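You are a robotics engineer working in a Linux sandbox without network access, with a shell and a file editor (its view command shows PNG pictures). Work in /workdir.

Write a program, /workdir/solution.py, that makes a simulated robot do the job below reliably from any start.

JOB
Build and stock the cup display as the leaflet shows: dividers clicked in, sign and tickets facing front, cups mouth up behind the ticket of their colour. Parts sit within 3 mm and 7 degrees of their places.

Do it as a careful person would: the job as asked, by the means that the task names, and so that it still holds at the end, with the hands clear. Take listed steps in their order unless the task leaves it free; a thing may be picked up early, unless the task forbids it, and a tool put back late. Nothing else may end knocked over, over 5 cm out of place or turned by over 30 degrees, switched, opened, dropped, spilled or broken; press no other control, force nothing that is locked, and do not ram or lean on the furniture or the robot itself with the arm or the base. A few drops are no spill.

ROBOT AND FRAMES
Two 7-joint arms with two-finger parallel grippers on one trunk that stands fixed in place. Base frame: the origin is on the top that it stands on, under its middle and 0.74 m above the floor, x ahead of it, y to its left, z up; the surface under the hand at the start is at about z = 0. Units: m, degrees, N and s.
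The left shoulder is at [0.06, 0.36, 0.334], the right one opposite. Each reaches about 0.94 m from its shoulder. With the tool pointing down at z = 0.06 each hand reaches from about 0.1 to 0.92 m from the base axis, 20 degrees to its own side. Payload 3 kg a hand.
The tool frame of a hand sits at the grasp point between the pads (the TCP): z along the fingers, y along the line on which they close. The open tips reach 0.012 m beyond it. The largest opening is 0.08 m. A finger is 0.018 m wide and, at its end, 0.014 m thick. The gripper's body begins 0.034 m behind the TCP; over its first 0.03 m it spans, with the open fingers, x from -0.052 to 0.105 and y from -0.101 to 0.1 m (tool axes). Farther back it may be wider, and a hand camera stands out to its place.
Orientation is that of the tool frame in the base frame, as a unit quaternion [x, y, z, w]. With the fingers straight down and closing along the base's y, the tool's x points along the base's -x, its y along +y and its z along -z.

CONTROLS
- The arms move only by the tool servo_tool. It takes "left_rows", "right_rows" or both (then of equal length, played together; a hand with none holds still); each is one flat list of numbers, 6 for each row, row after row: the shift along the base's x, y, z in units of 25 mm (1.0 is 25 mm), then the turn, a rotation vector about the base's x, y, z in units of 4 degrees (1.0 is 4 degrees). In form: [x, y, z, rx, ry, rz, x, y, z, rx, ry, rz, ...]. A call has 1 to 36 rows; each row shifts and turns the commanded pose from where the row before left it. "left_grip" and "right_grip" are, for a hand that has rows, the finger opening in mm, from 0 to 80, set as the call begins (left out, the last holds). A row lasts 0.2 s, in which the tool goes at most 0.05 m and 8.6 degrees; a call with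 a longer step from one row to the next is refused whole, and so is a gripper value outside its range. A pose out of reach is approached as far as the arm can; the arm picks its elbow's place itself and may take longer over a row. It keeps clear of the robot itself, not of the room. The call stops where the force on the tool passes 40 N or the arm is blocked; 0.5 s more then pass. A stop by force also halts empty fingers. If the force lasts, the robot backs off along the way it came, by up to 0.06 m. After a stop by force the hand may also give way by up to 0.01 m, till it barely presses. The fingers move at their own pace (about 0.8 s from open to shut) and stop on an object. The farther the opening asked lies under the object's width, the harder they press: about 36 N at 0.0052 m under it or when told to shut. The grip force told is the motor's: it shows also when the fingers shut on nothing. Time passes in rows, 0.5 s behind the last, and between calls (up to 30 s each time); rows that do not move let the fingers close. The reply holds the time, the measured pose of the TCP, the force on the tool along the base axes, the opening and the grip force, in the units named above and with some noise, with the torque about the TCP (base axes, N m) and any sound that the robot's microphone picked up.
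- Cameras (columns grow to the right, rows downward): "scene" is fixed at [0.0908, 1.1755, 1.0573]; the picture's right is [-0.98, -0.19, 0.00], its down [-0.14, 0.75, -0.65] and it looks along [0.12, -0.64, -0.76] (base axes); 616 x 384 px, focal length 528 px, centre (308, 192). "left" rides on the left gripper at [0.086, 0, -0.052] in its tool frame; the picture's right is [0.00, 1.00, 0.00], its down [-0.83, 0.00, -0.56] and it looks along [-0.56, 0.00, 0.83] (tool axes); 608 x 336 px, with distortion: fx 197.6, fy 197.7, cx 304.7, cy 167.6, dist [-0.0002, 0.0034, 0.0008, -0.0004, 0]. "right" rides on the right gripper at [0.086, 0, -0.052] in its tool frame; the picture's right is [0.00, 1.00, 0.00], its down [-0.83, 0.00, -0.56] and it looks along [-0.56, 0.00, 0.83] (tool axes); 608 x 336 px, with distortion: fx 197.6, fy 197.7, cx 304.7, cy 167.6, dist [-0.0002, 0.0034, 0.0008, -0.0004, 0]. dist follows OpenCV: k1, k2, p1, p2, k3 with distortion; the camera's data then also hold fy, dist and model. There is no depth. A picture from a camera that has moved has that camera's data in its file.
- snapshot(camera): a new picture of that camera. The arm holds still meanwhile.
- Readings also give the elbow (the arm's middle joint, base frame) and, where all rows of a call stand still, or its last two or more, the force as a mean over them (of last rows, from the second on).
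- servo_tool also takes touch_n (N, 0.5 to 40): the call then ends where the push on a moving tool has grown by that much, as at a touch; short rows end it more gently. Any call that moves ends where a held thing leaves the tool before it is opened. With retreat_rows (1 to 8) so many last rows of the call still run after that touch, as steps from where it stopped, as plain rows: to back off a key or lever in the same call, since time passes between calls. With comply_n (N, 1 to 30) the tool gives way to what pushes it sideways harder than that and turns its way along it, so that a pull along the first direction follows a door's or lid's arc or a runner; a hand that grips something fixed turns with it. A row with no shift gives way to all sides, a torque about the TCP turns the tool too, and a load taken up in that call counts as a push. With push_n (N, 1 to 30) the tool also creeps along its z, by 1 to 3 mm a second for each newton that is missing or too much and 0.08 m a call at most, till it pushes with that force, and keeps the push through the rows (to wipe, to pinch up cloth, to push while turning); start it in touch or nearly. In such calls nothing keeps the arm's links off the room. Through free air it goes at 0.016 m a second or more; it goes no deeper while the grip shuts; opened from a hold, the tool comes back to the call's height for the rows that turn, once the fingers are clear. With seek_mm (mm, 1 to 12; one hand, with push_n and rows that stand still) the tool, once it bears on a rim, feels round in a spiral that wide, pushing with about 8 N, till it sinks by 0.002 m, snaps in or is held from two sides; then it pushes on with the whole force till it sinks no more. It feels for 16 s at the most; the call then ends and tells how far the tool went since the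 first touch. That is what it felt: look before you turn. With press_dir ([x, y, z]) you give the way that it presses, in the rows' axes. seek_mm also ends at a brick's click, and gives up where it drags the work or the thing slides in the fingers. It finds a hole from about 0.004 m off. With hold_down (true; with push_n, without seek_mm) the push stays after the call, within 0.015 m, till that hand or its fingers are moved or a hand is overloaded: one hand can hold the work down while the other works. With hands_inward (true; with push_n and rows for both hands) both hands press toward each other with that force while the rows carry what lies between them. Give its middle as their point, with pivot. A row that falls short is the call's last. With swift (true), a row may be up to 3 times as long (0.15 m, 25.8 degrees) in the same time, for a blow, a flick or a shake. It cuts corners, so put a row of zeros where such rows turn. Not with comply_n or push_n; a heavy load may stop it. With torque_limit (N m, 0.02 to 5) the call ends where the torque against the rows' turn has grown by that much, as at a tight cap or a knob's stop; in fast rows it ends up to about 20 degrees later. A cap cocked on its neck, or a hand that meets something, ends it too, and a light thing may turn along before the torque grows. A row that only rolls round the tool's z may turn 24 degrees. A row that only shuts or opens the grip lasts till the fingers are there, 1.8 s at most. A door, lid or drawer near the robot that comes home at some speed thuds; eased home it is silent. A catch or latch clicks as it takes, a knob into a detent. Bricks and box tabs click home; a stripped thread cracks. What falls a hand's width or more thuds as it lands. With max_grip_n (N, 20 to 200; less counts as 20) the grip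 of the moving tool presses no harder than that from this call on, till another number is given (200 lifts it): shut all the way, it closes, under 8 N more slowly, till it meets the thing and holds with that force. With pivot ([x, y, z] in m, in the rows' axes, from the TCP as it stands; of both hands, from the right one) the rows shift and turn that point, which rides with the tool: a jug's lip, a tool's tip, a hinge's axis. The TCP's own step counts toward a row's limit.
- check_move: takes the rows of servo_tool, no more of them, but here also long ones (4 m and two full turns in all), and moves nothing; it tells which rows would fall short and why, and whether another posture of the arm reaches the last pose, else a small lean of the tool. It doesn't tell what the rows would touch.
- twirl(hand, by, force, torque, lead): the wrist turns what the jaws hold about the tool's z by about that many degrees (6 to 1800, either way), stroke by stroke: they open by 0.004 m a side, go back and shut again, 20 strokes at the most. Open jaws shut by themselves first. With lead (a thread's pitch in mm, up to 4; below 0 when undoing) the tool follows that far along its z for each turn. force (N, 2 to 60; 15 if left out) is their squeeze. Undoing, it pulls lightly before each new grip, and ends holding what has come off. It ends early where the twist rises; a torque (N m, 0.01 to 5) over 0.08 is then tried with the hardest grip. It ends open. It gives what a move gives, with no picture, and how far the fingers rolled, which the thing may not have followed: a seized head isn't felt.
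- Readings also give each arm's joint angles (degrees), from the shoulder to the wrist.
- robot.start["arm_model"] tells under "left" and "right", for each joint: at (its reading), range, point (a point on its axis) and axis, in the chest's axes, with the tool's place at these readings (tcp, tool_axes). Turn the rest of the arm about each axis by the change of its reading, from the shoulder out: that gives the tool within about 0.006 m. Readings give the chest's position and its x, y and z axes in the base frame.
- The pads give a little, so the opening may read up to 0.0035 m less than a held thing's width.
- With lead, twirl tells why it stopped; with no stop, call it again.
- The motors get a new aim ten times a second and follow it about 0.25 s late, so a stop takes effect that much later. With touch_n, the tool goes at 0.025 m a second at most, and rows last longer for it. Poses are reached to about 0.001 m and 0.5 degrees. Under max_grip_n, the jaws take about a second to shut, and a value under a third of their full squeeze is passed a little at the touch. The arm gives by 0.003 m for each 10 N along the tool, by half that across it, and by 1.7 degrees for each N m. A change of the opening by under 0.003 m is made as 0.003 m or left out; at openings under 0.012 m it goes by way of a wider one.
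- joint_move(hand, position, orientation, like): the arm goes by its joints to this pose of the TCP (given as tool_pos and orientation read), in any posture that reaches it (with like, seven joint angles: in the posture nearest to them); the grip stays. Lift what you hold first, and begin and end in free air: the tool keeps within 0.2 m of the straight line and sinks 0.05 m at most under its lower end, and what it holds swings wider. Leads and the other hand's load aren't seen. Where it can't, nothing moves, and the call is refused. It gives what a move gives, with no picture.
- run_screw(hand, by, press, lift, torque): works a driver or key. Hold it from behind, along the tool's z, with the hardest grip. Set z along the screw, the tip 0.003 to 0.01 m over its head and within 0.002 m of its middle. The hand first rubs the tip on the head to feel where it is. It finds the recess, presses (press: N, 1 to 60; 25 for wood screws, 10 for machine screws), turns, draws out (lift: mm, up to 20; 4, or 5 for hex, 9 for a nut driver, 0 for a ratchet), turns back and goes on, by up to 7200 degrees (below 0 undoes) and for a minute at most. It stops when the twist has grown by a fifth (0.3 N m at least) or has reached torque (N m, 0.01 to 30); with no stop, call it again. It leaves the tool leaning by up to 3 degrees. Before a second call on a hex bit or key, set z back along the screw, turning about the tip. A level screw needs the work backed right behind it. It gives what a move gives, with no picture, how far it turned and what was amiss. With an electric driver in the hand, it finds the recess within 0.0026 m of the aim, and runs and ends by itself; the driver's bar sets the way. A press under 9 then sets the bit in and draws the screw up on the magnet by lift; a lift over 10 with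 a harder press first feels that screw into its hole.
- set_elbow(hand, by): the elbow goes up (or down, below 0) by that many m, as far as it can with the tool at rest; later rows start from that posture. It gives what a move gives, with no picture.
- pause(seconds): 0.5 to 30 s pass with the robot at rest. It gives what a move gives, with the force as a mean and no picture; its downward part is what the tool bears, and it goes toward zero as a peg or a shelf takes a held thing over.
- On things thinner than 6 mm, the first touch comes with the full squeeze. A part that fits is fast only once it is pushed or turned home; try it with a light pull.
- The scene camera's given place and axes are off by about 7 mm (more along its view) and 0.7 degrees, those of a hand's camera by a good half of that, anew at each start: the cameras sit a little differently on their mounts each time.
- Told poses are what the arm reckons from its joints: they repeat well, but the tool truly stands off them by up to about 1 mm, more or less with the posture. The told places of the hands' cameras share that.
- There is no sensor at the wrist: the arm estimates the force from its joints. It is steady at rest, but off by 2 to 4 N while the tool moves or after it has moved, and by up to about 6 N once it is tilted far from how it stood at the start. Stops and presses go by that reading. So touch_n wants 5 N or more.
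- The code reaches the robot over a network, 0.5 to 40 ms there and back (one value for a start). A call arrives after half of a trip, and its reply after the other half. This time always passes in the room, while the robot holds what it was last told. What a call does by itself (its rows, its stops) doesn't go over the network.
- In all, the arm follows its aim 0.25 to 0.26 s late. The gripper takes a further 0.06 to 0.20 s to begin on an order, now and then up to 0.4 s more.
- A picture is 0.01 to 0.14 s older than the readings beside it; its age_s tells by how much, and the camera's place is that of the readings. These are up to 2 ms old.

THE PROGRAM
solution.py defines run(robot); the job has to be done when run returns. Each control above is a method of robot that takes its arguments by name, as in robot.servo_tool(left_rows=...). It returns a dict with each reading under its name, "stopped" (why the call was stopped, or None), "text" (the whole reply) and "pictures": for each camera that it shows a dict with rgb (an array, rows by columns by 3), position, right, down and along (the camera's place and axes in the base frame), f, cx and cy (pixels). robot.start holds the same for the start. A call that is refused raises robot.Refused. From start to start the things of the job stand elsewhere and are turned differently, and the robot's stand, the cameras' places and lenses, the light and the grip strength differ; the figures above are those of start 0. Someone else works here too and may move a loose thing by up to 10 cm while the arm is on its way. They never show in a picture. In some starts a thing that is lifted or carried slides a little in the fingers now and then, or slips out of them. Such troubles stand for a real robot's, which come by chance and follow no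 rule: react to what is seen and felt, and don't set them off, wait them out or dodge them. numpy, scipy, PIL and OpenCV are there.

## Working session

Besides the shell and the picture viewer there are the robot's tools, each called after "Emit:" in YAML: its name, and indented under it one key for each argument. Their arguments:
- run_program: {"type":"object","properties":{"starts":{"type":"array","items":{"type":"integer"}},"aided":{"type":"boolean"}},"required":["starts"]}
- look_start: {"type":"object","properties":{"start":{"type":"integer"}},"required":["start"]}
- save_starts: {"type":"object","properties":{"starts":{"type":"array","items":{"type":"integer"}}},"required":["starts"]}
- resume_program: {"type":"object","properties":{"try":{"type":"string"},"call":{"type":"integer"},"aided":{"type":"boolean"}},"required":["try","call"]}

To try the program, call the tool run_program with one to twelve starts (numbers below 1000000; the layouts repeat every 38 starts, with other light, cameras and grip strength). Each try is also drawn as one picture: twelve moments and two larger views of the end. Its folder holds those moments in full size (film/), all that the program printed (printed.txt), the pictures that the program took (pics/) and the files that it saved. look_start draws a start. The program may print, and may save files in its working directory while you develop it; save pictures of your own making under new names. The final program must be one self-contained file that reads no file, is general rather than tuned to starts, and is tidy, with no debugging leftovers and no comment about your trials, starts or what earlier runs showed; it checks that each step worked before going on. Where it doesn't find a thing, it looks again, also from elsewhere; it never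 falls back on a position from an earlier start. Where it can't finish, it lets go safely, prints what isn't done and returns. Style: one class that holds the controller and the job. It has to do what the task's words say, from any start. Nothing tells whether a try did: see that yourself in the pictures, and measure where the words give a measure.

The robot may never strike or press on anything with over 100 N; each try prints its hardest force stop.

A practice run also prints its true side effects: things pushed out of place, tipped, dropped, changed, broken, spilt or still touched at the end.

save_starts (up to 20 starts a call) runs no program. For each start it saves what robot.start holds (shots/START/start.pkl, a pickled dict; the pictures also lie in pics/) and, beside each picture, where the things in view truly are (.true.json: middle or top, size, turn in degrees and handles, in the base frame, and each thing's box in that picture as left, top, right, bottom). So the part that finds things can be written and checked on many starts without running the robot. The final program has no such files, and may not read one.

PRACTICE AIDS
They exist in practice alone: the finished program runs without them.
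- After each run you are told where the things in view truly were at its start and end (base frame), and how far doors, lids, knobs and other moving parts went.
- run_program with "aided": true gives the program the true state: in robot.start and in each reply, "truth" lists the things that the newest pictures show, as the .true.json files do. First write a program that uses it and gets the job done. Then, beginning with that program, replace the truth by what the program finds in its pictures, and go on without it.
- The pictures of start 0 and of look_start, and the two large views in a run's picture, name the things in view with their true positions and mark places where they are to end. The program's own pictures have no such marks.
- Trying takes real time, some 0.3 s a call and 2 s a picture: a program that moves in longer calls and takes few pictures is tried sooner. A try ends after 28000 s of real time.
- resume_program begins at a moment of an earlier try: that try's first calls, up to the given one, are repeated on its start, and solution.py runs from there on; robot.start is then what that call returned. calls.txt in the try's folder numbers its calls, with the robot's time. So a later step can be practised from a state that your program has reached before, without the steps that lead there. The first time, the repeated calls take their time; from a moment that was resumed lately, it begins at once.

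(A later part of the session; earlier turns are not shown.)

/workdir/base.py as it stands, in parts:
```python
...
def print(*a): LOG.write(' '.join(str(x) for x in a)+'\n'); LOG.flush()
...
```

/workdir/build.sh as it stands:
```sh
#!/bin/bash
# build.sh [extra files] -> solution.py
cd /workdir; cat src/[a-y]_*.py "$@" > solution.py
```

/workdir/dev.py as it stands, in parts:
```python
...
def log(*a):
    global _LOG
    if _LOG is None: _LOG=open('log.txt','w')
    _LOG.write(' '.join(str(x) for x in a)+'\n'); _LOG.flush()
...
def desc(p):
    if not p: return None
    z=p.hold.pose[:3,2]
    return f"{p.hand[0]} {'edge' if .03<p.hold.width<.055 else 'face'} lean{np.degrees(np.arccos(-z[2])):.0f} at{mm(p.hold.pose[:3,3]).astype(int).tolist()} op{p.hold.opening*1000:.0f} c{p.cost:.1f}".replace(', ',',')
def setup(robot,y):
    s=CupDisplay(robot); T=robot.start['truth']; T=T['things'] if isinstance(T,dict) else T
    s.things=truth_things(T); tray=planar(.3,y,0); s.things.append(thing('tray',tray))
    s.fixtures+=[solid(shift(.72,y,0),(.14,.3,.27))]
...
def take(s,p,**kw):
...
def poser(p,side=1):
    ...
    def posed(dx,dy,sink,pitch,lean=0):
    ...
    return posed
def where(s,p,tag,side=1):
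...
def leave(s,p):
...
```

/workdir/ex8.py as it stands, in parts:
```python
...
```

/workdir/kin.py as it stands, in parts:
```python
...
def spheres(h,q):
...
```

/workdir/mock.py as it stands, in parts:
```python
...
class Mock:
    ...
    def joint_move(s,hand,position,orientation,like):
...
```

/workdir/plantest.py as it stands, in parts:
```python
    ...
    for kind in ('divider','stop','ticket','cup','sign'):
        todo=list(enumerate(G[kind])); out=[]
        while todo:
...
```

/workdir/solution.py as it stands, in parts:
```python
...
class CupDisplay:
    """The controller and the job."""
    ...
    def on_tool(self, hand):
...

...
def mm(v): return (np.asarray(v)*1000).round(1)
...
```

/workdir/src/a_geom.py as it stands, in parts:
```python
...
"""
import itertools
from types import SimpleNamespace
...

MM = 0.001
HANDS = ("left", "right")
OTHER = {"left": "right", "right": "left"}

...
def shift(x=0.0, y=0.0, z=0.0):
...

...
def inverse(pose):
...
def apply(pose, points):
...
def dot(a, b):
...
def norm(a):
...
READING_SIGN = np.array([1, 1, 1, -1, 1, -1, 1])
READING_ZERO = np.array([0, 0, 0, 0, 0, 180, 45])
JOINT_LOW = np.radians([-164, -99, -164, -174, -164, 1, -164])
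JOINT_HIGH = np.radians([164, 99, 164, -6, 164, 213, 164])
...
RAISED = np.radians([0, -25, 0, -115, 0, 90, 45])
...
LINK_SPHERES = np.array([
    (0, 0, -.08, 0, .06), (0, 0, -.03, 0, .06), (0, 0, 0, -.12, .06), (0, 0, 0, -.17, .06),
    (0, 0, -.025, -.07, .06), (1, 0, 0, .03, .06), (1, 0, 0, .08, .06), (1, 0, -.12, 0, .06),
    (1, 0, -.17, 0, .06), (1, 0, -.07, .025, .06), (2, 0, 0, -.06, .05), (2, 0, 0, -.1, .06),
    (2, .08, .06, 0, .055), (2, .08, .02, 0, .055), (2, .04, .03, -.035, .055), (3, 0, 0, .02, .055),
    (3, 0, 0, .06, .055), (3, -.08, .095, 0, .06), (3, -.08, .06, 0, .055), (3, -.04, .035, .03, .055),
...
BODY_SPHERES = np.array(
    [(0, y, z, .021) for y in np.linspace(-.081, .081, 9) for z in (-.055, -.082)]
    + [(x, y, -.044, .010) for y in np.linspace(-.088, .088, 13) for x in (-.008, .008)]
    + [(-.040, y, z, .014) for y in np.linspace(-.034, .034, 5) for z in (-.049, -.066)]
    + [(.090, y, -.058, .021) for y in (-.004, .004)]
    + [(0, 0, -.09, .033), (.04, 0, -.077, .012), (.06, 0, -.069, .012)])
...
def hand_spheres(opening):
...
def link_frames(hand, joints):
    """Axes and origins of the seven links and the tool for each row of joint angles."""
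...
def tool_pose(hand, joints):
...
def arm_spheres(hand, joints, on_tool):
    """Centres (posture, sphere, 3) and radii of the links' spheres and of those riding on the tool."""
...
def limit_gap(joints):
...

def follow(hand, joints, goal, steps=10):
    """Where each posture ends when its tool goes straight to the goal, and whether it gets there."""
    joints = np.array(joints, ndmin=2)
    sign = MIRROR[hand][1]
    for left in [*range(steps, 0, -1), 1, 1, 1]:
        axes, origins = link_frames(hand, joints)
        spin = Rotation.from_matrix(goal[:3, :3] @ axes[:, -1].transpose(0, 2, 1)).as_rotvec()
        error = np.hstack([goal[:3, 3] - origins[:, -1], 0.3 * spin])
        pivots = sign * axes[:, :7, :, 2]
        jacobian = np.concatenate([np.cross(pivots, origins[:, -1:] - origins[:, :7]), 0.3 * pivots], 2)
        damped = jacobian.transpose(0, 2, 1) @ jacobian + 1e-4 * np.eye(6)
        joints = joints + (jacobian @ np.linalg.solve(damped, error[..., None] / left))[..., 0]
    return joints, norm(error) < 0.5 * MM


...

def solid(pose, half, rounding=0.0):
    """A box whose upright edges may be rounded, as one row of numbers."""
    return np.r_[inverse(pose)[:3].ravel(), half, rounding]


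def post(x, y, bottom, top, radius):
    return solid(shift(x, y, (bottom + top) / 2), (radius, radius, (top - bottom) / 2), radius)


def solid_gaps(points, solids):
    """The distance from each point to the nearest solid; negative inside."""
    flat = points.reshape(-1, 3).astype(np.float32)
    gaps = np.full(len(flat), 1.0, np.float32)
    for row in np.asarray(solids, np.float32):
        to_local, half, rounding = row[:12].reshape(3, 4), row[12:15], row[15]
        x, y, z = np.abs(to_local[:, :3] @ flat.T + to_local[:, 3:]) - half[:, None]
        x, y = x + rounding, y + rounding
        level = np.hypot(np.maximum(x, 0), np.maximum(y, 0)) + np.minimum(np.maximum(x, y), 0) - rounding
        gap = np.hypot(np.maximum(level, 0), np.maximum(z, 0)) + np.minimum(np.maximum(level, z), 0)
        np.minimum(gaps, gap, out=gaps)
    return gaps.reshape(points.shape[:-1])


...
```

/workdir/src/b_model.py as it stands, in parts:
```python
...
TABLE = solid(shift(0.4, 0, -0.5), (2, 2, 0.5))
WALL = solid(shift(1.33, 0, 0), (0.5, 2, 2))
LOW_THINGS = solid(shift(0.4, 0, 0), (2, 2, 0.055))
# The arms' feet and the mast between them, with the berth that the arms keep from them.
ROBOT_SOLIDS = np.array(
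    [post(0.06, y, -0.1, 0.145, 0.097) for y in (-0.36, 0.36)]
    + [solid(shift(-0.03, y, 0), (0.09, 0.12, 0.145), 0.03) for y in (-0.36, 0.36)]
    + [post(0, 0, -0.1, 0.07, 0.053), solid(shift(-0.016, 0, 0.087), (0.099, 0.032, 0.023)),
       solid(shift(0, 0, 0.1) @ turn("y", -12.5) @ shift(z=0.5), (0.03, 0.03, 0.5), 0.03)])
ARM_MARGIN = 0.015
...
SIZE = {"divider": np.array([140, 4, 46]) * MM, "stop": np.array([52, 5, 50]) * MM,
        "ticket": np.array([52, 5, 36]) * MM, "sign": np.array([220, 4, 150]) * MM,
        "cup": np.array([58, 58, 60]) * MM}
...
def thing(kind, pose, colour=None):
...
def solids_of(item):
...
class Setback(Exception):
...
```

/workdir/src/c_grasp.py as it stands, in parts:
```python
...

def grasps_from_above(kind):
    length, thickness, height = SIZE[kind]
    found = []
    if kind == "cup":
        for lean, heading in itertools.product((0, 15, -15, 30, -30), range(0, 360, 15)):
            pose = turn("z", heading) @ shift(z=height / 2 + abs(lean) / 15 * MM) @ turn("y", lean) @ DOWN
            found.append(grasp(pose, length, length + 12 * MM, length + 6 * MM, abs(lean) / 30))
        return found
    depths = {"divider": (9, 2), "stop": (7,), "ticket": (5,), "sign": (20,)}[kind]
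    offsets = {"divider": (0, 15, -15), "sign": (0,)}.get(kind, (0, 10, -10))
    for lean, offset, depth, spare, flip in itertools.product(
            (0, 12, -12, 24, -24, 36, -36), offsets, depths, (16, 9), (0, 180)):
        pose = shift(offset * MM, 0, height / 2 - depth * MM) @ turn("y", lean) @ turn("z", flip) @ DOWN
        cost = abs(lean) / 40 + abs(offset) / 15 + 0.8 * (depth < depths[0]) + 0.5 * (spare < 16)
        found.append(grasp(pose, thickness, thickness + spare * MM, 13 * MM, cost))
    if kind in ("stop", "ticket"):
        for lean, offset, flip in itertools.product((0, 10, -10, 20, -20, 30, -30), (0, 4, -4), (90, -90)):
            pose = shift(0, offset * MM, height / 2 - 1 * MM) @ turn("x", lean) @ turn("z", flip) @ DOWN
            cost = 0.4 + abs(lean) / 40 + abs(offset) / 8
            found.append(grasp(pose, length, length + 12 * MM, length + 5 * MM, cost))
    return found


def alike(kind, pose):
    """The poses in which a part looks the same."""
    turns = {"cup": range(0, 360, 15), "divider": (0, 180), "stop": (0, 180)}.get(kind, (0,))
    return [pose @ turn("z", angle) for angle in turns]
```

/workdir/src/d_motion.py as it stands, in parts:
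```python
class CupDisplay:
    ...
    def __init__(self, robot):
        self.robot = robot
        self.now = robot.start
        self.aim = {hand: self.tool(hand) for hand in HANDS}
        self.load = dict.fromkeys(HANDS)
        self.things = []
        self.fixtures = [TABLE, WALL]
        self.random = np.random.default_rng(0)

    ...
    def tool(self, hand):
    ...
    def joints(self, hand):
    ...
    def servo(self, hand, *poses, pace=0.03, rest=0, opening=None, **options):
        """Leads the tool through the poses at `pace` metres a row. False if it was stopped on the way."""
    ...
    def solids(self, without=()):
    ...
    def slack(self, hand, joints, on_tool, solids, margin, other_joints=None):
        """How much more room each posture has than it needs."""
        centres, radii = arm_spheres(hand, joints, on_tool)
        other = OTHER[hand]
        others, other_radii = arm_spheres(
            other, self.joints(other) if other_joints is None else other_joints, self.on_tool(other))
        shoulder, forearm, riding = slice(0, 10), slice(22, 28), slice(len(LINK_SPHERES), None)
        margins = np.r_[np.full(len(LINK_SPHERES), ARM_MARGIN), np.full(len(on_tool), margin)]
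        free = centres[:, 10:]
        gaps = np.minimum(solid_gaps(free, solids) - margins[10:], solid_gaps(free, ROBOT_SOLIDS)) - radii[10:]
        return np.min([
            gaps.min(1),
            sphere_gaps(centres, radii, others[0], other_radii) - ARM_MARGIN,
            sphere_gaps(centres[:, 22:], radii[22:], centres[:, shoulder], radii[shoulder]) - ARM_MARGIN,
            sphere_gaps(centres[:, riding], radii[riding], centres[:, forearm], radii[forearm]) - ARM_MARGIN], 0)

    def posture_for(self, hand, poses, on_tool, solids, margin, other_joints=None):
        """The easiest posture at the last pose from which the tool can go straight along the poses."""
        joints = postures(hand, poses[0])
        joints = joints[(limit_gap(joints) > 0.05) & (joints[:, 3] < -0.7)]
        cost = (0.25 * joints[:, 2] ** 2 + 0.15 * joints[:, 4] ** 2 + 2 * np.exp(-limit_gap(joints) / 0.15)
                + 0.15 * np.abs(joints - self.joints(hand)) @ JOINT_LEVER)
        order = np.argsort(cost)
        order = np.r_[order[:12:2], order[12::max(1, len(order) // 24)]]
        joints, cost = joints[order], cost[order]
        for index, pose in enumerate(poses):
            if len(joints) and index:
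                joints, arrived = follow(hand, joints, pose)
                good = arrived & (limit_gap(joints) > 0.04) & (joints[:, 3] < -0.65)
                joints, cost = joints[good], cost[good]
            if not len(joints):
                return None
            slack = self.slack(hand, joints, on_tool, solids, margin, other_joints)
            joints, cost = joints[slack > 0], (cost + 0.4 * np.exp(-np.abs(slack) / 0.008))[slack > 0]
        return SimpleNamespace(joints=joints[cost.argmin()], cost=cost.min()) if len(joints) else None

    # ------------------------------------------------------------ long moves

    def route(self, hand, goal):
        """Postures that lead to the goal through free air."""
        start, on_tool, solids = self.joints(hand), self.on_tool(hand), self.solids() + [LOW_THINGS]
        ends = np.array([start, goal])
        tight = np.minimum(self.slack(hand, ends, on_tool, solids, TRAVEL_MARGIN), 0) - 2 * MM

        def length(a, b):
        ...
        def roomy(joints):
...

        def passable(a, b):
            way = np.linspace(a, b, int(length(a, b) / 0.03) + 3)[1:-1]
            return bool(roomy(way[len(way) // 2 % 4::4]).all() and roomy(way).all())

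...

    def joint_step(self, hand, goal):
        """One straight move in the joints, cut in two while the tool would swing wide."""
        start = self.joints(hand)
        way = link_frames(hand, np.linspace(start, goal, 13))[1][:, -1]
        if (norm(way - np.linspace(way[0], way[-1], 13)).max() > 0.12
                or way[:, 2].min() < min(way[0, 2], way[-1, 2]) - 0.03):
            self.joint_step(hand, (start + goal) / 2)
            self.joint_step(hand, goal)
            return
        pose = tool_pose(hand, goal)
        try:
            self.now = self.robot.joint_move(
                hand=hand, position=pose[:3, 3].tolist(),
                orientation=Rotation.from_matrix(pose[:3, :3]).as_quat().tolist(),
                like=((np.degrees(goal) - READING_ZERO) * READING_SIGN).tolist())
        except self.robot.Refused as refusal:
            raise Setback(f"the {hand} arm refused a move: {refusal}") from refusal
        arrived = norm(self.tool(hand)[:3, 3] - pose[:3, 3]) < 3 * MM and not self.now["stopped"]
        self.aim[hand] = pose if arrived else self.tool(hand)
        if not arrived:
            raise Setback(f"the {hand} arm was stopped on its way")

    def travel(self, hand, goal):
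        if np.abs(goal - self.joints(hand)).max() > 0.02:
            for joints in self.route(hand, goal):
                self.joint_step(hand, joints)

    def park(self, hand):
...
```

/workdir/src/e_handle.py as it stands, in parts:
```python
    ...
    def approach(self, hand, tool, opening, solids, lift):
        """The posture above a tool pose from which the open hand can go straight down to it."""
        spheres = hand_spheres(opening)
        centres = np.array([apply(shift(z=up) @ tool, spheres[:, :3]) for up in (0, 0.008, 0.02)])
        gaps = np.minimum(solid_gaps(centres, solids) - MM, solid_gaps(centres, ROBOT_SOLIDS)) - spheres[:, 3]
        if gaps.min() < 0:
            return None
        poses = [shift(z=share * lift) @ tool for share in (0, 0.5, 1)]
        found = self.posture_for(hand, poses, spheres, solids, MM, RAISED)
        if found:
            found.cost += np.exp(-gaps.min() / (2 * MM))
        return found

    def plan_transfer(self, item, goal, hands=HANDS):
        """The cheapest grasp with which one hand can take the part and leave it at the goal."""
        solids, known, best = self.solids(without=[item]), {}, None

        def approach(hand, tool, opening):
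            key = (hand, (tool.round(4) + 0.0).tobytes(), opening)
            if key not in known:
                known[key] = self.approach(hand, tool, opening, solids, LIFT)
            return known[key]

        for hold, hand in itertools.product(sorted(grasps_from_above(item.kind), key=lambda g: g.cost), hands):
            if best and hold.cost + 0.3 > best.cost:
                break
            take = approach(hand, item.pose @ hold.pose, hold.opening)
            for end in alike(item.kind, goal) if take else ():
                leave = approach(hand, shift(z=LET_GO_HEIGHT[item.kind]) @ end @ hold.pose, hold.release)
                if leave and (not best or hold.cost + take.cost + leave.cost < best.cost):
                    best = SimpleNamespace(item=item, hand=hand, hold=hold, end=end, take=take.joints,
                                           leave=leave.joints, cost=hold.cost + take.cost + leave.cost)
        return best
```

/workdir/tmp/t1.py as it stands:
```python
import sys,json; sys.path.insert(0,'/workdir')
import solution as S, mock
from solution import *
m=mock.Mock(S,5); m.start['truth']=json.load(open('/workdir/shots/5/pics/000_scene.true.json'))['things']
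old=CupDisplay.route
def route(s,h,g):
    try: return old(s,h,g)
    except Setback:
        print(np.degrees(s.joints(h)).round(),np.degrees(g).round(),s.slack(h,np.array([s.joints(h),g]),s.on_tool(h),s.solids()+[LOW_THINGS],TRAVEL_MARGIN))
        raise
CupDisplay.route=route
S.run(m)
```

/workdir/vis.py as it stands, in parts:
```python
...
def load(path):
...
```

```bash
cd /workdir/src; python3 - <<'E'
s=open('a_geom.py').read()
a=s.index('def solid(pose'); b=s.index('def post(')
s=s[:a]+'''def solid(pose, half, rounding=0.0):
    """A box whose upright edges may be rounded, as one row of numbers that ends with its top."""
    return np.r_[inverse(pose)[:3].ravel(), half, rounding, pose[2, 3] + np.abs(pose[2, :3]) @ half]


'''+s[b:]
a=s.index('def solid_gaps')
s=s[:a]+'''def solid_gaps(centres, radii, solids):
    """The gap between each sphere and the nearest solid, up to FAR."""
    flat = centres.reshape(-1, 3).astype(np.float32)
    sizes = np.broadcast_to(radii, centres.shape[:-1]).ravel()
    order = np.argsort(flat[:, 2] - sizes)
    flat, sizes = flat[order], sizes[order]
    bottoms, distances = flat[:, 2] - sizes, np.full(len(flat), 1.0, np.float32)
    for row in np.asarray(solids, np.float32):
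        to_local, half, rounding = row[:12].reshape(3, 4), row[12:15], row[15]
        count = np.searchsorted(bottoms, row[16] + FAR)
        if count:
            x, y, z = np.abs(to_local[:, :3] @ flat[:count].T + to_local[:, 3:]) - half[:, None]
            x, y = x + rounding, y + rounding
            level = np.hypot(np.maximum(x, 0), np.maximum(y, 0)) + np.minimum(np.maximum(x, y), 0) - rounding
            distance = np.hypot(np.maximum(level, 0), np.maximum(z, 0)) + np.minimum(np.maximum(level, z), 0)
            distances[:count] = np.minimum(distances[:count], distance)
    gaps = np.empty(len(flat))
    gaps[order] = np.minimum(distances - sizes, FAR)
    return gaps.reshape(centres.shape[:-1])


def sphere_gaps(centres, radii, others, other_radii):
    """The least gap between two sets of spheres, for each posture."""
    centres, others = centres.astype(np.float32), others.astype(np.float32)
    squares = dot(centres, centres)[..., None] + dot(others, others)[..., None, :]
    squares -= 2 * centres @ np.swapaxes(others, -1, -2)
    gaps = np.sqrt(np.maximum(squares, 0)) - (radii[:, None] + other_radii).astype(np.float32)
    return gaps.min((-1, -2), initial=FAR)

'''
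s=s.replace('MM = 0.001\n','MM = 0.001\nFAR = 0.04\n')
s=s.replace('def follow(hand, joints, goal, steps=10)','def follow(hand, joints, goal, steps=3)').replace('[*range(steps, 0, -1), 1, 1, 1]','[*range(steps, 0, -1), 1, 1]')
open('a_geom.py','w').write(s)

s=open('b_model.py').read()
s=s.replace('''WALL = solid(shift(1.33, 0, 0), (0.5, 2, 2))
''','''WALLS = [solid(shift(1.33, 0, 0), (0.5, 2, 2)), solid(shift(-0.95, 0, 0), (0.5, 2, 2)),
         solid(shift(0, 1.5, 0), (2, 0.45, 2)), solid(shift(0, -1.5, 0), (2, 0.45, 2))]
''')
open('b_model.py','w').write(s)

s=open('d_motion.py').read()
s=s.replace('[TABLE, WALL]','[TABLE, *WALLS]')
a=s.index('        shoulder, forearm, riding'); b=s.index('    def posture_for')
s=s[:a]+'''        low, high = centres.min((0, 1)) - 0.16, centres.max((0, 1)) + 0.16
        near = ((others[0] > low) & (others[0] < high)).all(1)
        shoulder, forearm, riding = slice(0, 10), slice(22, 28), slice(len(LINK_SPHERES), None)
        margins = np.r_[np.full(len(LINK_SPHERES), ARM_MARGIN), np.full(len(on_tool), margin)]
        free, sizes = centres[:, 10:], radii[10:]
        return np.min([
            (solid_gaps(free, sizes, solids) - margins[10:]).min(1),
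            solid_gaps(free, sizes, ROBOT_SOLIDS).min(1),
            sphere_gaps(centres, radii, others[0, near], other_radii[near]) - ARM_MARGIN,
            sphere_gaps(centres[:, 22:], radii[22:], centres[:, shoulder], radii[shoulder]) - ARM_MARGIN,
            sphere_gaps(centres[:, riding], radii[riding], centres[:, forearm], radii[forearm]) - ARM_MARGIN], 0)

'''+s[b:]
a=s.index('        order = np.r_[order[:12:2]'); b=s.index('    # ------------------------------------------------------------ long moves')
s=s[:a]+'''        for batch in (order[:8:2], order[8::max(1, len(order) // 24)]):
            kept, price = joints[batch], cost[batch]
            for index, pose in enumerate(poses):
                if len(kept) and index:
                    kept, arrived = follow(hand, kept, pose)
                    good = arrived & (limit_gap(kept) > 0.04) & (kept[:, 3] < -0.65)
                    kept, price = kept[good], price[good]
                if len(kept):
                    slack = self.slack(hand, kept, on_tool, solids, margin, other_joints)
                    kept, price = kept[slack > 0], (price + 0.3 * np.exp(-np.abs(slack) / 0.005))[slack > 0]
            if len(kept):
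                return SimpleNamespace(joints=kept[price.argmin()], cost=price.min())
        return None

'''+s[b:]
a=s.index('        def passable(a, b):'); b=s.index('    def joint_step')
s=s[:a]+'''        def advance(origin, target):
            """The last free posture on the straight way to the target."""
            way = np.linspace(origin, target, int(length(origin, target) / 0.03) + 2)
            for first in range(1, len(way), 16):
                free = roomy(way[first:first + 16])
                if not free.all():
                    return way[max(first + free.argmin() - 2, 0)]
            return target

        def grow(tree, target):
            """Extends a tree of ways toward the target and returns the new way."""
            nearest = tree[length(np.array([way[-1] for way in tree]), target).argmin()]
            end = advance(nearest[-1], target)
            if length(end, nearest[-1]) < 1e-6:
                return nearest
            middle = (nearest[-1] + end) / 2
            tree += [nearest + [middle], nearest + [middle, end]]
            return tree[-1]

        def straightened(way):
            last = next(k for k in range(len(way) - 1, 0, -1) if k == 1 or advance(way[0], way[k]) is way[k])
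            return [way[last]] + (straightened(way[last:]) if last < len(way) - 1 else [])

        trees = [[start]], [[goal]]
        for attempt in range(500):
            side = attempt % 2
            if attempt == 0:
                target = start
            elif attempt < 7:
                rise = shift(0.02 * ((attempt - 1) // 2), 0, 0.07 * ((attempt + 1) // 2))
                target = follow(hand, ends[side], rise @ tool_pose(hand, ends[side]), 6)[0][0]
            else:
                blend = self.random.dirichlet((0.5, 0.5, 0.5)) @ [start, goal, RAISED]
                target = blend + self.random.normal(0, min(0.2 + attempt / 150, 0.9), 7)
            way = grow(trees[side], np.clip(target, JOINT_LOW + 0.04, JOINT_HIGH - 0.04) if attempt else start)
            back = grow(trees[1 - side], way[-1])
            if length(way[-1], back[-1]) < 1e-6:
                whole = way + back[-2::-1]
                return straightened(whole[::-1] if side else whole)
        raise Setback(f"no free way for the {hand} arm")

'''+s[b:]
open('d_motion.py','w').write(s)

s=open('e_handle.py').read()
s=s.replace('''        gaps = np.minimum(solid_gaps(centres, solids) - MM, solid_gaps(centres, ROBOT_SOLIDS)) - spheres[:, 3]
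        if gaps.min() < 0:
''','''        gaps = solid_gaps(centres, spheres[:, 3], solids) - MM
        if gaps.min() < 0 or solid_gaps(centres, spheres[:, 3], ROBOT_SOLIDS).min() < 0:
''').replace("posture_for(hand, poses, spheres, solids, MM, RAISED)","posture_for(hand, poses, BODY_SPHERES, solids[:1], MM, RAISED)" if 0 else "posture_for(hand, poses, BODY_SPHERES, solids, -0.01, RAISED)").replace('hold.cost + 0.3 > best.cost','hold.cost + 1.0 > best.cost').replace('sorted(grasps_from_above(item.kind), key=lambda g: g.cost)','grasps_from_above(item.kind)')
open('e_handle.py','w').write(s)

s=open('c_grasp.py').read()
s=s.replace('def grasps_from_above','''def usable(kind, holds):
    """The grasps in which the gripper's body keeps off the part, cheapest first."""
    body = solids_of(thing(kind, np.eye(4)))
    return sorted((hold for hold in holds
                   if solid_gaps(apply(hold.pose, BODY_SPHERES[:, :3]), BODY_SPHERES[:, 3], body).min() > 4 * MM),
                  key=lambda hold: hold.cost)


@functools.cache
def grasps_from_above''').replace('        return found\n    depths','        return usable(kind, found)\n    depths').replace('    return found\n\n\ndef alike','    return usable(kind, found)\n\n\ndef alike').replace('range(0, 360, 15)):','range(15, 360, 30)):').replace('"cup": range(0, 360, 15)','"cup": range(0, 360, 30)')
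open('c_grasp.py','w').write(s)
s=open('a_geom.py').read().replace('import itertools','import functools\nimport itertools');open('a_geom.py','w').write(s)
E
cd ..; ./build.sh dev.py ex8.py; cd tmp; cat >> t1.py <<'E'
print(m.jm)
E
time python3 t1.py 2>&1 | tail -3; sed -i 's/^        todo=list(enumerate(G\[kind\])); out=\[\]/        todo=list(enumerate(G[kind])); out=[]\n        if kind in ("stop","ticket"): todo=[todo[1],todo[0],todo[2]]/' ../plantest.py; python3 ../plantest.py 0 8
```

```text
17
== start 0 tray 0.33
divider 0:l face lean24 at[0,0,14] op20 c2.1; 1:l face lean24 at[0,0,14] op20 c2.2; 2:l face lean24 at[0,0,14] op20 c2.7
stop 2:r face lean0 at[0,0,18] op21 c1.0; REGRASP l face lean24 at[0,0,18] op21 c2.1; 0:r edge lean20 at[0,-4,24] op64 c3.5; FAIL [1]
ticket REGRASP l face lean12 at[0,0,13] op21 c3.1; 1:r edge lean20 at[0,0,17] op64 c2.7; 2:r edge lean20 at[0,-4,17] op64 c3.4; FAIL [0]
cup 0:r face lean15 at[0,0,31] op70 c2.0; 1:r face lean15 at[0,0,31] op70 c1.9; 2:r face lean0 at[0,0,30] op70 c1.0; 3:r face lean0 at[0,0,30] op70 c1.4; 4:r face lean0 at[0,0,30] op70 c1.5; 5:r face lean0 at[0,0,30] op70 c1.3
sign 0:l face lean0 at[0,0,55] op20 c2.0
t 32.0
== start 8 tray 0.43
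divider 0:l face lean24 at[0,0,14] op20 c1.9; 1:l face lean24 at[0,0,14] op20 c2.2; 2:l face lean24 at[0,0,14] op20 c2.6
stop 0:l face lean0 at[0,0,18] op21 c3.6; 2:r edge lean10 at[0,4,24] op64 c3.1; REGRASP l edge lean30 at[0,0,24] op64 c2.2; FAIL [1]
ticket REGRASP l face lean0 at[0,0,13] op21 c2.8; 0:l edge lean10 at[0,0,17] op64 c2.9; 2:r edge lean20 at[0,0,17] op64 c2.2; REGRASP l face lean12 at[0,0,13] op21 c3.0; FAIL [1]
cup 0:l face lean30 at[0,0,32] op70 c2.4; 1:l face lean30 at[0,0,32] op70 c2.0; 2:r face lean15 at[0,0,31] op70 c1.6; 3:l face lean30 at[0,0,32] op70 c2.0; 4:r face lean15 at[0,0,31] op70 c1.9; 5:r face lean0 at[0,0,30] op70 c1.4
sign 0:l face lean0 at[0,0,55] op20 c1.6
t 34.3
real	0m2.308s
user	0m2.334s
sys	0m0.094s
```

```bash
cd /workdir; cat >> dev.py <<'E'
def offs(s,p,side=1):
    L,_,H=SIZE[p.item.kind]; c=np.array([side*L/2,0,-H/2])
    d=(apply(inverse(p.end)@s.tool(p.hand)@inverse(p.hold.pose),c)-c)*1000
    return side*d[0],d[1],14-d[2]
E
cat > ex9.py <<'E'
def run(robot):
    s,tray,G=setup(robot,.13); s.park('left'); s.park('right')
    stops=sorted([t for t in s.things if t.kind=='stop'],key=lambda t:-t.pose[1,3])
    for k,(it,off) in enumerate(zip([stops[1],stops[0],stops[2]],(0,-3,1.5))):
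        p=s.plan_transfer(it,G['stop'][[1,0,2][k]]); log(desc(p)); h=p.hand
        take(s,p); s.travel(h,p.leave); posed=poser(p); pitch=6
        sg=np.sign(p.end[0,1])
        s.servo(h,posed(-3,-off*sg,-2,pitch),rest=1); where(s,p,'above sg%d'%sg)
        t=s.now['time_s']
        s.servo(h,rest=10,push_n=8,seek_mm=4,press_dir=[0,0,-1]); where(s,p,'seek %.1f'%(s.now['time_s']-t))
        dx,dy,z=offs(s,p)
        s.servo(h,posed(dx,dy,3,pitch),pace=.002); where(s,p,'up')
        s.servo(h,posed(3,dy,3,pitch),touch_n=5,pace=.001); where(s,p,'wall')
        dx,dy,z=offs(s,p)
        s.servo(h,posed(dx-.3,dy,3,0),pace=.002); where(s,p,'level')
        s.servo(h,posed(dx-.3,dy,18,0),pace=.002,touch_n=12); where(s,p,'push')
        dx,dy,z=offs(s,p)
        for a,b in ((1.5,0),(-1.5,0),(0,1.5),(0,-1.5)):
            s.servo(h,posed(dx+a,dy+b,z-1,0),rest=2); where(s,p,'play')
        s.servo(h,posed(dx,dy,z-1,0)); leave(s,p)
E
./build.sh dev.py ex9.py
```

```text
(no output)
```

Emit:
run_program:
  starts: [5]
  aided: true

```text
start 5: the program crashed; ended at 17 s after 12 calls; force stops 0; side effects: cups stop is still touched; picture: runs/014_start5/film.png
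truly, at the start (base frame, m): front stop middle [0.194, -0.091, 0.03], turned -94.0 degrees; red price ticket middle [0.142, -0.156, 0.023], turned -94.0 degrees; small red cup middle [0.35, -0.14, 0.03], turned -90.0 degrees; small red cup middle [0.441, -0.258, 0.03], turned -81.0 degrees; front stop middle [0.19, -0.159, 0.03], turned -94.0 degrees; yellow price ticket middle [0.138, -0.224, 0.023], turned -94.0 degrees; small yellow cup middle [0.345, -0.269, 0.03], turned -48.0 degrees; small yellow cup middle [0.457, -0.015, 0.03], turned 94.0 degrees; front stop middle [0.186, -0.227, 0.03], turned -94.0 degrees; green price ticket middle [0.146, -0.088, 0.023], turned -94.0 degrees; small green cup middle [0.35, -0.052, 0.03], turned -40.0 degrees; small green cup middle [0.524, -0.126, 0.03], turned -95.0 degrees; header sign middle [0.406, 0.435, 0.08], turned -91.0 degrees; lane divider middle [0.291, 0.3, 0.023], turned -79.0 degrees; lane divider middle [0.271, 0.359, 0.023], turned -98.0 degrees; lane divider middle [0.253, 0.406, 0.023], turned -82.0 degrees
truly, at the end (base frame, m): front stop middle [0.194, -0.091, 0.03], turned -94.0 degrees; red price ticket middle [0.142, -0.156, 0.023], turned -94.0 degrees; small red cup middle [0.35, -0.14, 0.03], turned -90.0 degrees; small red cup middle [0.441, -0.258, 0.03], turned -81.0 degrees; front stop middle [0.19, -0.158, 0.11], turned -94.0 degrees; yellow price ticket middle [0.137, -0.223, 0.023], turned -94.0 degrees; small yellow cup middle [0.345, -0.269, 0.03], turned -48.0 degrees; small yellow cup middle [0.457, -0.015, 0.03], turned 94.0 degrees; front stop middle [0.185, -0.227, 0.03], turned -94.0 degrees; green price ticket middle [0.146, -0.088, 0.023], turned -94.0 degrees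; small green cup middle [0.35, -0.052, 0.03], turned -40.0 degrees; small green cup middle [0.524, -0.126, 0.03], turned -95.0 degrees; header sign middle [0.406, 0.435, 0.08], turned -91.0 degrees; lane divider middle [0.291, 0.3, 0.023], turned -79.0 degrees; lane divider middle [0.271, 0.359, 0.023], turned -98.0 degrees; lane divider middle [0.253, 0.406, 0.023], turned -82.0 degrees
Traceback (most recent call last):
  File "solution.py", line 539, in joint_step
    self.now = self.robot.joint_move(
               ~~~~~~~~~~~~~~~~~~~~~^
Refused: it found no way there; nothing moved

The above exception was the direct cause of the following exception:

Traceback (most recent call last):
  File "solution.py", line 672, in run
    take(s,p); s.travel(h,p.leave); posed=poser(p); pitch=6
               ~~~~~~~~^^^^^^^^^^^
  File "solution.py", line 553, in travel
    self.joint_step(hand, joints)
    ~~~~~~~~~~~~~~~^^^^^^^^^^^^^^
  File "solution.py", line 534, in joint_step
    self.joint_step(hand, (start + goal) / 2)
    ~~~~~~~~~~~~~~~^^^^^^^^^^^^^^^^^^^^^^^^^^
  File "solution.py", line 544, in joint_step
    raise Setback(f"the {hand} arm refused a move: {refusal}") from refusal
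<run_path>.Setback: the right arm refused a move: it found no way there; nothing moved
```

```bash
cd /workdir; d=$(ls -d runs/*|tail -1); cut -c1-330 $d/log.txt; ls $d/pics/*.png | xargs -n1 basename | tr '\n' ' '
```

```text
r face lean0 at[0,0,18] op21 c2.0
down r [ 190.2 -159.1   47.6] e [ 0.2 -0.1 -0.4] [ 0.1  0.1 -0.1] F [2 0 0] w 21.7  
shut r [ 190.2 -159.    47.7] e [ 0.2  0.  -0.3] [ 0.2 -0.   0. ] F [2 0 0] w 4.6  
up r [ 190.2 -159.   128. ] e [0.2 0.  0. ] [ 0.2 -0.   0. ] F [ 0  0 -2] w 4.6  
000_left.png 000_right.png 000_scene.png 
```

```bash
cd /workdir; tail -5 runs/014_start5/calls.txt | cut -c1-300; cd tmp; cat > t1.py <<'E'
import sys,json; sys.path.insert(0,'/workdir')
import solution as S, mock
from solution import *
m=mock.Mock(S,5); m.start['truth']=json.load(open('/workdir/shots/5/pics/000_scene.true.json'))['things']
old=CupDisplay.joint_step
def js(s,h,g):
    print(h,np.degrees(s.joints(h)).round(),'->',np.degrees(g).round(),mm(tool_pose(h,g)[:3,3]),mm(s.slack(h,np.linspace(s.joints(h),g,9),s.on_tool(h),s.solids(),0)))
    return old(s,h,g)
CupDisplay.joint_step=js
S.run(m)
E
python3 t1.py 2>&1 | head -14
```

```text
7 13.0 s servo_tool
8 14.2 s servo_tool
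9 14.9 s servo_tool
10 16.4 s servo_tool
11 17.4 s servo_tool
left [   4.   -2.    1. -130.    0.  128.   50.] -> [   0.  -25.    0. -115.    0.   90.   45.] [473.2 360.  530.8] [-0.1 24.7 25.  25.  25.  25.  25.  25.  25. ]
right [  17.    4.    5. -115.   -0.  118.   67.] -> [   0.  -25.    0. -115.    0.   90.   45.] [ 473.2 -360.   530.8] [25. 25. 25. 25. 25. 25. 25. 25. 25.]
right [   0.  -25.    0. -115.    0.   90.   45.] -> [ -23.    9.   87. -155.  159.  206.   41.] [ 190. -159.  128.] [25. 25. 25. 25. 25. 25. 25. 25. 25.]
right [   0.  -25.    0. -115.    0.   90.   45.] -> [ -11.   -8.   43. -135.   80.  148.   43.] [526.4 -32.3 331.5] [25. 25. 25. 25. 25. 25. 25. 25. 25.]
right [ -11.   -8.   43. -135.   80.  148.   43.] -> [ -23.    9.   87. -155.  159.  206.   41.] [ 190. -159.  128.] [25. 25. 25. 25. 25. 25. 25. 25. 25.]
right [ -21.    7.   84. -154.  163.  206.   37.] -> [  66.   14.    5. -134.   -2.  148.   28.] [224.2 130.  134. ] [25. 25. 25. 25. 25. 25. 25. 25. 25.]
right [ -21.    7.   84. -154.  163.  206.   37.] -> [  23.   10.   44. -144.   80.  177.   33.] [302.1  67.4 148.4] [25. 25. 25. 25. 25. 25. 25. 25. 25.]
right [  23.   10.   44. -144.   80.  177.   33.] -> [  66.   14.    5. -134.   -2.  148.   28.] [224.2 130.  134. ] [25. 25. 25. 25. 25. 25. 25. 25. 25.]
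right [  67.   14.    4. -135.   -2.  149.   28.] -> [  60.  -12.    5. -167.   -5.  143.   29.] [194. -91. 128.] [25. 25. 25. 25. 25. 25. 25. 25. 25.]
right [  59.  -12.    7. -167.   -5.  143.   28.] -> [  62.   28.   13. -110.  -11.  125.   37.] [224.2 200.  134. ] [25.  25.  25.  25.  25.  25.  25.  25.  10.6]
right [  62.   29.   13. -109.  -12.  125.   37.] -> [   0.  -25.    0. -115.    0.   90.   45.] [ 473.2 -360.   530.8] [ 9.5 25.  25.  25.  25.  25.  25.  25.  25. ]
right [  62.   29.   13. -109.  -12.  125.   37.] -> [  31.    2.    7. -112.   -6.  108.   41.] [500.6 -43.3 350.9] [ 9.5 25.  25.  25.  25.  25.  25.  25.  25. ]
right [  31.    2.    7. -112.   -6.  108.   41.] -> [   0.  -25.    0. -115.    0.   90.   45.] [ 473.2 -360.   530.8] [25. 25. 25. 25. 25. 25. 25. 25. 25.]
left [   0.  -25.    0. -115.    0.   90.   45.] -> [  69.   23.    9. -125.    1.  159.   27.] [ 186. -227.  128.] [25. 25. 25. 25. 25. 25. 25. 25. 25.]
```

```bash
cd /workdir; cat >> dev.py <<'E'
def rawjm(s,h,q,tag='',like=True):
    T=tool_pose(h,q); t=s.now['time_s']
    try:
        k=dict(like=((np.degrees(q)-READING_ZERO)*READING_SIGN).tolist()) if like else {}
        s.now=s.robot.joint_move(hand=h,position=T[:3,3].tolist(),orientation=Rotation.from_matrix(T[:3,:3]).as_quat().tolist(),**k); s.aim[h]=T
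        log(tag,np.degrees(q).round(),mm(T[:3,3]),'got',np.degrees(s.joints(h)).round(),round(s.now['time_s']-t,1)); return True
    except s.robot.Refused as e: log(tag,np.degrees(q).round(),mm(T[:3,3]),'REFUSED',e); return False
E
cat > ex10.py <<'E'
def run(robot):
    s=CupDisplay(robot); h='right'; q0=s.joints(h); log(np.degrees(q0).round(1))
    g=np.radians([66,14,5,-134,-2,148,28])
    for f in (.5,.45,.55,.25,.75,1,.1):
        if rawjm(s,h,q0+(g-q0)*f,f):
            if not rawjm(s,h,q0,'back'): break
E
./build.sh dev.py ex10.py
```

```text
(no output)
```

Emit:
resume_program:
  try: "014_start5"
  call: 11

```text
start 5: the program ran to its end; ended at 23 s after 9 calls; force stops 0; side effects: cups stop is still touched; picture: runs/015_start5/film.png
truly, at the start (base frame, m): front stop middle [0.194, -0.091, 0.03], turned -94.0 degrees; red price ticket middle [0.142, -0.156, 0.023], turned -94.0 degrees; small red cup middle [0.35, -0.14, 0.03], turned -90.0 degrees; small red cup middle [0.441, -0.258, 0.03], turned -81.0 degrees; front stop middle [0.19, -0.159, 0.03], turned -94.0 degrees; yellow price ticket middle [0.138, -0.224, 0.023], turned -94.0 degrees; small yellow cup middle [0.345, -0.269, 0.03], turned -48.0 degrees; small yellow cup middle [0.457, -0.015, 0.03], turned 94.0 degrees; front stop middle [0.186, -0.227, 0.03], turned -94.0 degrees; green price ticket middle [0.146, -0.088, 0.023], turned -94.0 degrees; small green cup middle [0.35, -0.052, 0.03], turned -40.0 degrees; small green cup middle [0.524, -0.126, 0.03], turned -95.0 degrees; header sign middle [0.406, 0.435, 0.08], turned -91.0 degrees; lane divider middle [0.291, 0.3, 0.023], turned -79.0 degrees; lane divider middle [0.271, 0.359, 0.023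], turned -98.0 degrees; lane divider middle [0.253, 0.406, 0.023], turned -82.0 degrees
truly, at the end (base frame, m): front stop middle [0.194, -0.091, 0.03], turned -94.0 degrees; red price ticket middle [0.142, -0.156, 0.023], turned -94.0 degrees; small red cup middle [0.35, -0.14, 0.03], turned -90.0 degrees; small red cup middle [0.441, -0.258, 0.03], turned -81.0 degrees; front stop middle [0.19, -0.158, 0.11], turned -94.0 degrees; yellow price ticket middle [0.137, -0.223, 0.023], turned -94.0 degrees; small yellow cup middle [0.345, -0.269, 0.03], turned -48.0 degrees; small yellow cup middle [0.457, -0.015, 0.03], turned 94.0 degrees; front stop middle [0.185, -0.227, 0.03], turned -94.0 degrees; green price ticket middle [0.146, -0.088, 0.023], turned -94.0 degrees; small green cup middle [0.35, -0.052, 0.03], turned -40.0 degrees; small green cup middle [0.524, -0.126, 0.03], turned -95.0 degrees; header sign middle [0.406, 0.435, 0.08], turned -91.0 degrees; lane divider middle [0.291, 0.3, 0.023], turned -79.0 degrees; lane divider middle [0.271, 0.359, 0.023], turned -98.0 degrees; lane divider middle [0.253, 0.406, 0.023], turned -82.0 degrees
```

```bash
cd /workdir; d=$(ls -d runs/*|tail -1); echo $d; cut -c1-330 $d/log.txt
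```

```text
runs/015_start5
[ -23.4    9.4   87.5 -154.8  158.5  206.3   42.6]
0.5 [  21.   12.   46. -144.   78.  177.   35.] [295.8  70.1 143.1] REFUSED it found no way there; nothing moved
0.45 [  17.   11.   50. -145.   86.  180.   36.] [300.9  48.8 140.2] REFUSED it found no way there; nothing moved
0.55 [  26.   12.   42. -143.   70.  174.   35.] [288.1  88.8 145.4] REFUSED it found no way there; nothing moved
0.25 [  -1.   11.   67. -150.  118.  192.   39.] [287.9 -50.8 126.1] got [  -0.   10.   66. -150.  119.  192.   39.] 1.8
back [ -23.    9.   88. -155.  158.  206.   43.] [ 190.5 -158.8  128.2] got [ -24.   10.   89. -155.  157.  206.   45.] 1.7
0.75 [  44.   13.   26. -139.   38.  163.   32.] [247.3 133.6 144.4] REFUSED it found no way there; nothing moved
1 [  66.   14.    5. -134.   -2.  148.   28.] [227.1 130.5 132.2] REFUSED it found no way there; nothing moved
0.1 [ -14.   10.   79. -153.  142.  200.   41.] [ 238.7 -122.4  122.7] got [ -15.   10.   80. -153.  141.  201.   42.] 1.1
back [ -23.    9.   88. -155.  158.  206.   43.] [ 190.5 -158.8  128.2] got [ -24.   11.   88. -155.  156.  207.   45.] 1.1
```

```bash
cd /workdir; cat > ex10.py <<'E'
def run(robot):
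    s=CupDisplay(robot); h='right'; q0=s.joints(h); log(np.degrees(q0).round(1))
    g=np.radians([66,14,5,-134,-2,148,28])
    for f in (.25,.3,.35,.4,.45,.5,.6,.7,.8,.9,1):
        q=q0+(g-q0)*f; T=tool_pose(h,q); C,r=arm_spheres(h,q,hand_spheres(0))
        log('   tilt',np.degrees(np.arccos(-T[2,2])).round(),'low',mm((C[0,10:,2]-r[10:]).min()),'maxx',mm((C[0,:,0]+r).max()))
        rawjm(s,h,q,f)
    rawjm(s,h,g,'end');rawjm(s,h,q0,'back');rawjm(s,h,q0,'back free',like=False);rawjm(s,h,g,'end free',like=False)
    up=np.radians([0,-25,0,15,0,-10,0]);rawjm(s,h,g+up,'end high'); rawjm(s,h,q0+up,'start high');rawjm(s,h,g+up,'end high')
E
./build.sh dev.py ex10.py
```

```text
(no output)
```

Emit:
resume_program:
  try: "014_start5"
  call: 11

```text
start 5: the program ran to its end; ended at 34 s after 18 calls; force stops 0; side effects: cups stop is still touched; picture: runs/016_start5/film.png
truly, at the start (base frame, m): front stop middle [0.194, -0.091, 0.03], turned -94.0 degrees; red price ticket middle [0.142, -0.156, 0.023], turned -94.0 degrees; small red cup middle [0.35, -0.14, 0.03], turned -90.0 degrees; small red cup middle [0.441, -0.258, 0.03], turned -81.0 degrees; front stop middle [0.19, -0.159, 0.03], turned -94.0 degrees; yellow price ticket middle [0.138, -0.224, 0.023], turned -94.0 degrees; small yellow cup middle [0.345, -0.269, 0.03], turned -48.0 degrees; small yellow cup middle [0.457, -0.015, 0.03], turned 94.0 degrees; front stop middle [0.186, -0.227, 0.03], turned -94.0 degrees; green price ticket middle [0.146, -0.088, 0.023], turned -94.0 degrees; small green cup middle [0.35, -0.052, 0.03], turned -40.0 degrees; small green cup middle [0.524, -0.126, 0.03], turned -95.0 degrees; header sign middle [0.406, 0.435, 0.08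], turned -91.0 degrees; lane divider middle [0.291, 0.3, 0.023], turned -79.0 degrees; lane divider middle [0.271, 0.359, 0.023], turned -98.0 degrees; lane divider middle [0.253, 0.406, 0.023], turned -82.0 degrees
truly, at the end (base frame, m): front stop middle [0.194, -0.091, 0.03], turned -94.0 degrees; red price ticket middle [0.142, -0.156, 0.023], turned -94.0 degrees; small red cup middle [0.35, -0.14, 0.03], turned -90.0 degrees; small red cup middle [0.441, -0.258, 0.03], turned -81.0 degrees; front stop middle [0.257, 0.207, 0.468], turned 92.0 degrees; yellow price ticket middle [0.137, -0.223, 0.023], turned -94.0 degrees; small yellow cup middle [0.345, -0.269, 0.03], turned -48.0 degrees; small yellow cup middle [0.457, -0.015, 0.03], turned 94.0 degrees; front stop middle [0.185, -0.227, 0.03], turned -94.0 degrees; green price ticket middle [0.146, -0.088, 0.023], turned -94.0 degrees; small green cup middle [0.35, -0.052, 0.03], turned -40.0 degrees; small green cup middle [0.524, -0.126, 0.03], turned -95.0 degrees; header sign middle [0.406, 0.435, 0.08], turned -91.0 degrees; lane divider middle [0.291, 0.3, 0.023], turned -79.0 degrees; lane divider middle [0.271, 0.359, 0.023], turned -98.0 degrees; lane divider middle [0.253, 0.406, 0.023], turned -82.0 degrees
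```

```bash
cd /workdir; d=$(ls -d runs/*|tail -1); echo $d; cut -c1-330 $d/log.txt
```

```text
runs/016_start5
[ -23.4    9.4   87.5 -154.8  158.5  206.3   42.6]
   tilt 20.0 low 110.7 maxx 361.9
0.25 [  -1.   11.   67. -150.  118.  192.   39.] [287.9 -50.8 126.1] got [  -2.   11.   67. -150.  119.  192.   38.] 1.7
   tilt 23.0 low 113.6 maxx 362.1
0.3 [   3.   11.   63. -149.  110.  189.   38.] [296.8 -24.9 129.3] got [   5.   10.   61. -148.  112.  188.   37.] 1.0
   tilt 25.0 low 117.0 maxx 360.8
0.35 [   8.   11.   59. -148.  102.  186.   37.] [301.8   0.7 132.9] got [   7.   11.   60. -148.  101.  186.   39.] 0.8
   tilt 27.0 low 120.6 maxx 361.7
0.4 [  12.   11.   54. -146.   94.  183.   37.] [303.1  25.5 136.7] got [  14.   11.   53. -146.   95.  182.   37.] 0.9
   tilt 28.0 low 124.1 maxx 358.2
0.45 [  17.   11.   50. -145.   86.  180.   36.] [300.9  48.8 140.2] got [  17.   12.   50. -145.   89.  180.   33.] 0.9
   tilt 29.0 low 127.2 maxx 350.7
0.5 [  21.   12.   46. -144.   78.  177.   35.] [295.8  70.1 143.1] got [  22.   11.   46. -144.   78.  177.   36.] 1.0
   tilt 28.0 low 130.6 maxx 347.5
0.6 [  30.   12.   38. -142.   62.  171.   34.] [278.7 104.7 146.6] got [  29.   12.   39. -142.   63.  171.   33.] 1.1
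   tilt 25.0 low 130.2 maxx 342.6
0.7 [  39.   13.   30. -140.   46.  165.   32.] [257.5 127.1 146.1] got [  38.   13.   31. -140.   46.  166.   33.] 1.1
   tilt 19.0 low 126.8 maxx 337.4
0.8 [  48.   13.   22. -138.   30.  160.   31.] [238.3 137.2 142. ] got [  48.   13.   21. -138.   30.  159.   31.] 1.1
   tilt 11.0 low 122.3 maxx 334.3
0.9 [  57.   14.   13. -136.   14.  154.   29.] [226.8 137.  136.2] got [  56.   14.   15. -136.   14.  154.   30.] 1.1
   tilt 0.0 low 120.2 maxx 329.3
1 [  66.   14.    5. -134.   -2.  148.   28.] [227.1 130.5 132.2] got [  67.   14.    4. -134.   -2.  148.   28.] 1.1
end [  66.   14.    5. -134.   -2.  148.   28.] [227.1 130.5 132.2] got [  67.   14.    4. -134.   -2.  148.   28.] 0.7
back [ -23.    9.   88. -155.  158.  206.   43.] [ 190.5 -158.8  128.2] REFUSED it found no way there; nothing moved
back free [ -23.    9.   88. -155.  158.  206.   43.] [ 190.5 -158.8  128.2] REFUSED it found no way there; nothing moved
end free [  66.   14.    5. -134.   -2.  148.   28.] [227.1 130.5 132.2] got [  67.   14.    4. -134.   -2.  148.   28.] 0.8
end high [  66.  -11.    5. -119.   -2.  138.   28.] [253.4 198.7 484.1] got [  64.  -11.    7. -119.   -1.  138.   28.] 2.2
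start high [ -23.  -16.   88. -140.  158.  196.   43.] [316.4 -33.3 215.5] REFUSED it found no way there; nothing moved
end high [  66.  -11.    5. -119.   -2.  138.   28.] [253.4 198.7 484.1] got [  64.  -11.    7. -119.   -1.  138.   28.] 1.5
```

```bash
cd /workdir; python3 - <<'E'
s=open('src/d_motion.py').read()
a=s.index('    def joint_step'); b=s.index('    def travel')
s=s[:a]+'''    def joint_step(self, hand, goal):
        """One straight move in the joints, cut in two where it would swing wide or is refused."""
        start, pose = self.joints(hand), tool_pose(hand, goal)
        way = link_frames(hand, np.linspace(start, goal, 13))[1][:, -1]
        if (norm(way - np.linspace(way[0], way[-1], 13)).max() < 0.12
                and way[:, 2].min() > min(way[0, 2], way[-1, 2]) - 0.03):
            try:
                self.now = self.robot.joint_move(
                    hand=hand, position=pose[:3, 3].tolist(),
                    orientation=Rotation.from_matrix(pose[:3, :3]).as_quat().tolist(),
                    like=((np.degrees(goal) - READING_ZERO) * READING_SIGN).tolist())
            except self.robot.Refused:
                if np.abs(goal - start).max() < 0.15:
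                    raise Setback(f"the {hand} arm refused a move") from None
            else:
                self.aim[hand] = pose
                if self.now["stopped"] or norm(self.tool(hand)[:3, 3] - pose[:3, 3]) > 4 * MM:
                    self.aim[hand] = self.tool(hand)
                    raise Setback(f"the {hand} arm was stopped on its way")
                return
        self.joint_step(hand, (start + goal) / 2)
        self.joint_step(hand, goal)

'''+s[b:]
open('src/d_motion.py','w').write(s)
E
./build.sh dev.py ex9.py
```

```text
(no output)
```

Emit:
run_program:
  starts: [5]
  aided: true

```text
start 5: the program ran to its end; ended at 128 s after 81 calls; force stops 0; side effects: none; picture: runs/017_start5/film.png
truly, at the start (base frame, m): front stop middle [0.194, -0.091, 0.03], turned -94.0 degrees; red price ticket middle [0.142, -0.156, 0.023], turned -94.0 degrees; small red cup middle [0.35, -0.14, 0.03], turned -90.0 degrees; small red cup middle [0.441, -0.258, 0.03], turned -81.0 degrees; front stop middle [0.19, -0.159, 0.03], turned -94.0 degrees; yellow price ticket middle [0.138, -0.224, 0.023], turned -94.0 degrees; small yellow cup middle [0.345, -0.269, 0.03], turned -48.0 degrees; small yellow cup middle [0.457, -0.015, 0.03], turned 94.0 degrees; front stop middle [0.186, -0.227, 0.03], turned -94.0 degrees; green price ticket middle [0.146, -0.088, 0.023], turned -94.0 degrees; small green cup middle [0.35, -0.052, 0.03], turned -40.0 degrees; small green cup middle [0.524, -0.126, 0.03], turned -95.0 degrees; header sign middle [0.406, 0.435, 0.08], turned -91.0 degrees; lane divider middle [0.291, 0.3, 0.023], turned -79.0 degrees; lane divider middle [0.271, 0.359, 0.023], turned -98.0 degrees; lane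 divider middle [0.253, 0.406, 0.023], turned -82.0 degrees
truly, at the end (base frame, m): front stop middle [0.226, 0.2, 0.031], turned -90.0 degrees; red price ticket middle [0.142, -0.156, 0.023], turned -93.0 degrees; small red cup middle [0.35, -0.14, 0.03], turned -90.0 degrees; small red cup middle [0.441, -0.258, 0.03], turned -81.0 degrees; front stop middle [0.226, 0.13, 0.031], turned 90.0 degrees; yellow price ticket middle [0.138, -0.224, 0.023], turned -93.0 degrees; small yellow cup middle [0.345, -0.269, 0.03], turned -48.0 degrees; small yellow cup middle [0.457, -0.015, 0.03], turned 94.0 degrees; front stop middle [0.226, 0.06, 0.031], turned 90.0 degrees; green price ticket middle [0.146, -0.088, 0.023], turned -93.0 degrees; small green cup middle [0.35, -0.052, 0.03], turned -40.0 degrees; small green cup middle [0.524, -0.126, 0.03], turned -95.0 degrees; header sign middle [0.406, 0.435, 0.08], turned -91.0 degrees; lane divider middle [0.291, 0.3, 0.023], turned -79.0 degrees; lane divider middle [0.271, 0.359, 0.023], turned -98.0 degrees; lane divider middle [0.253, 0.406, 0.023], turned -82.0 degrees
```

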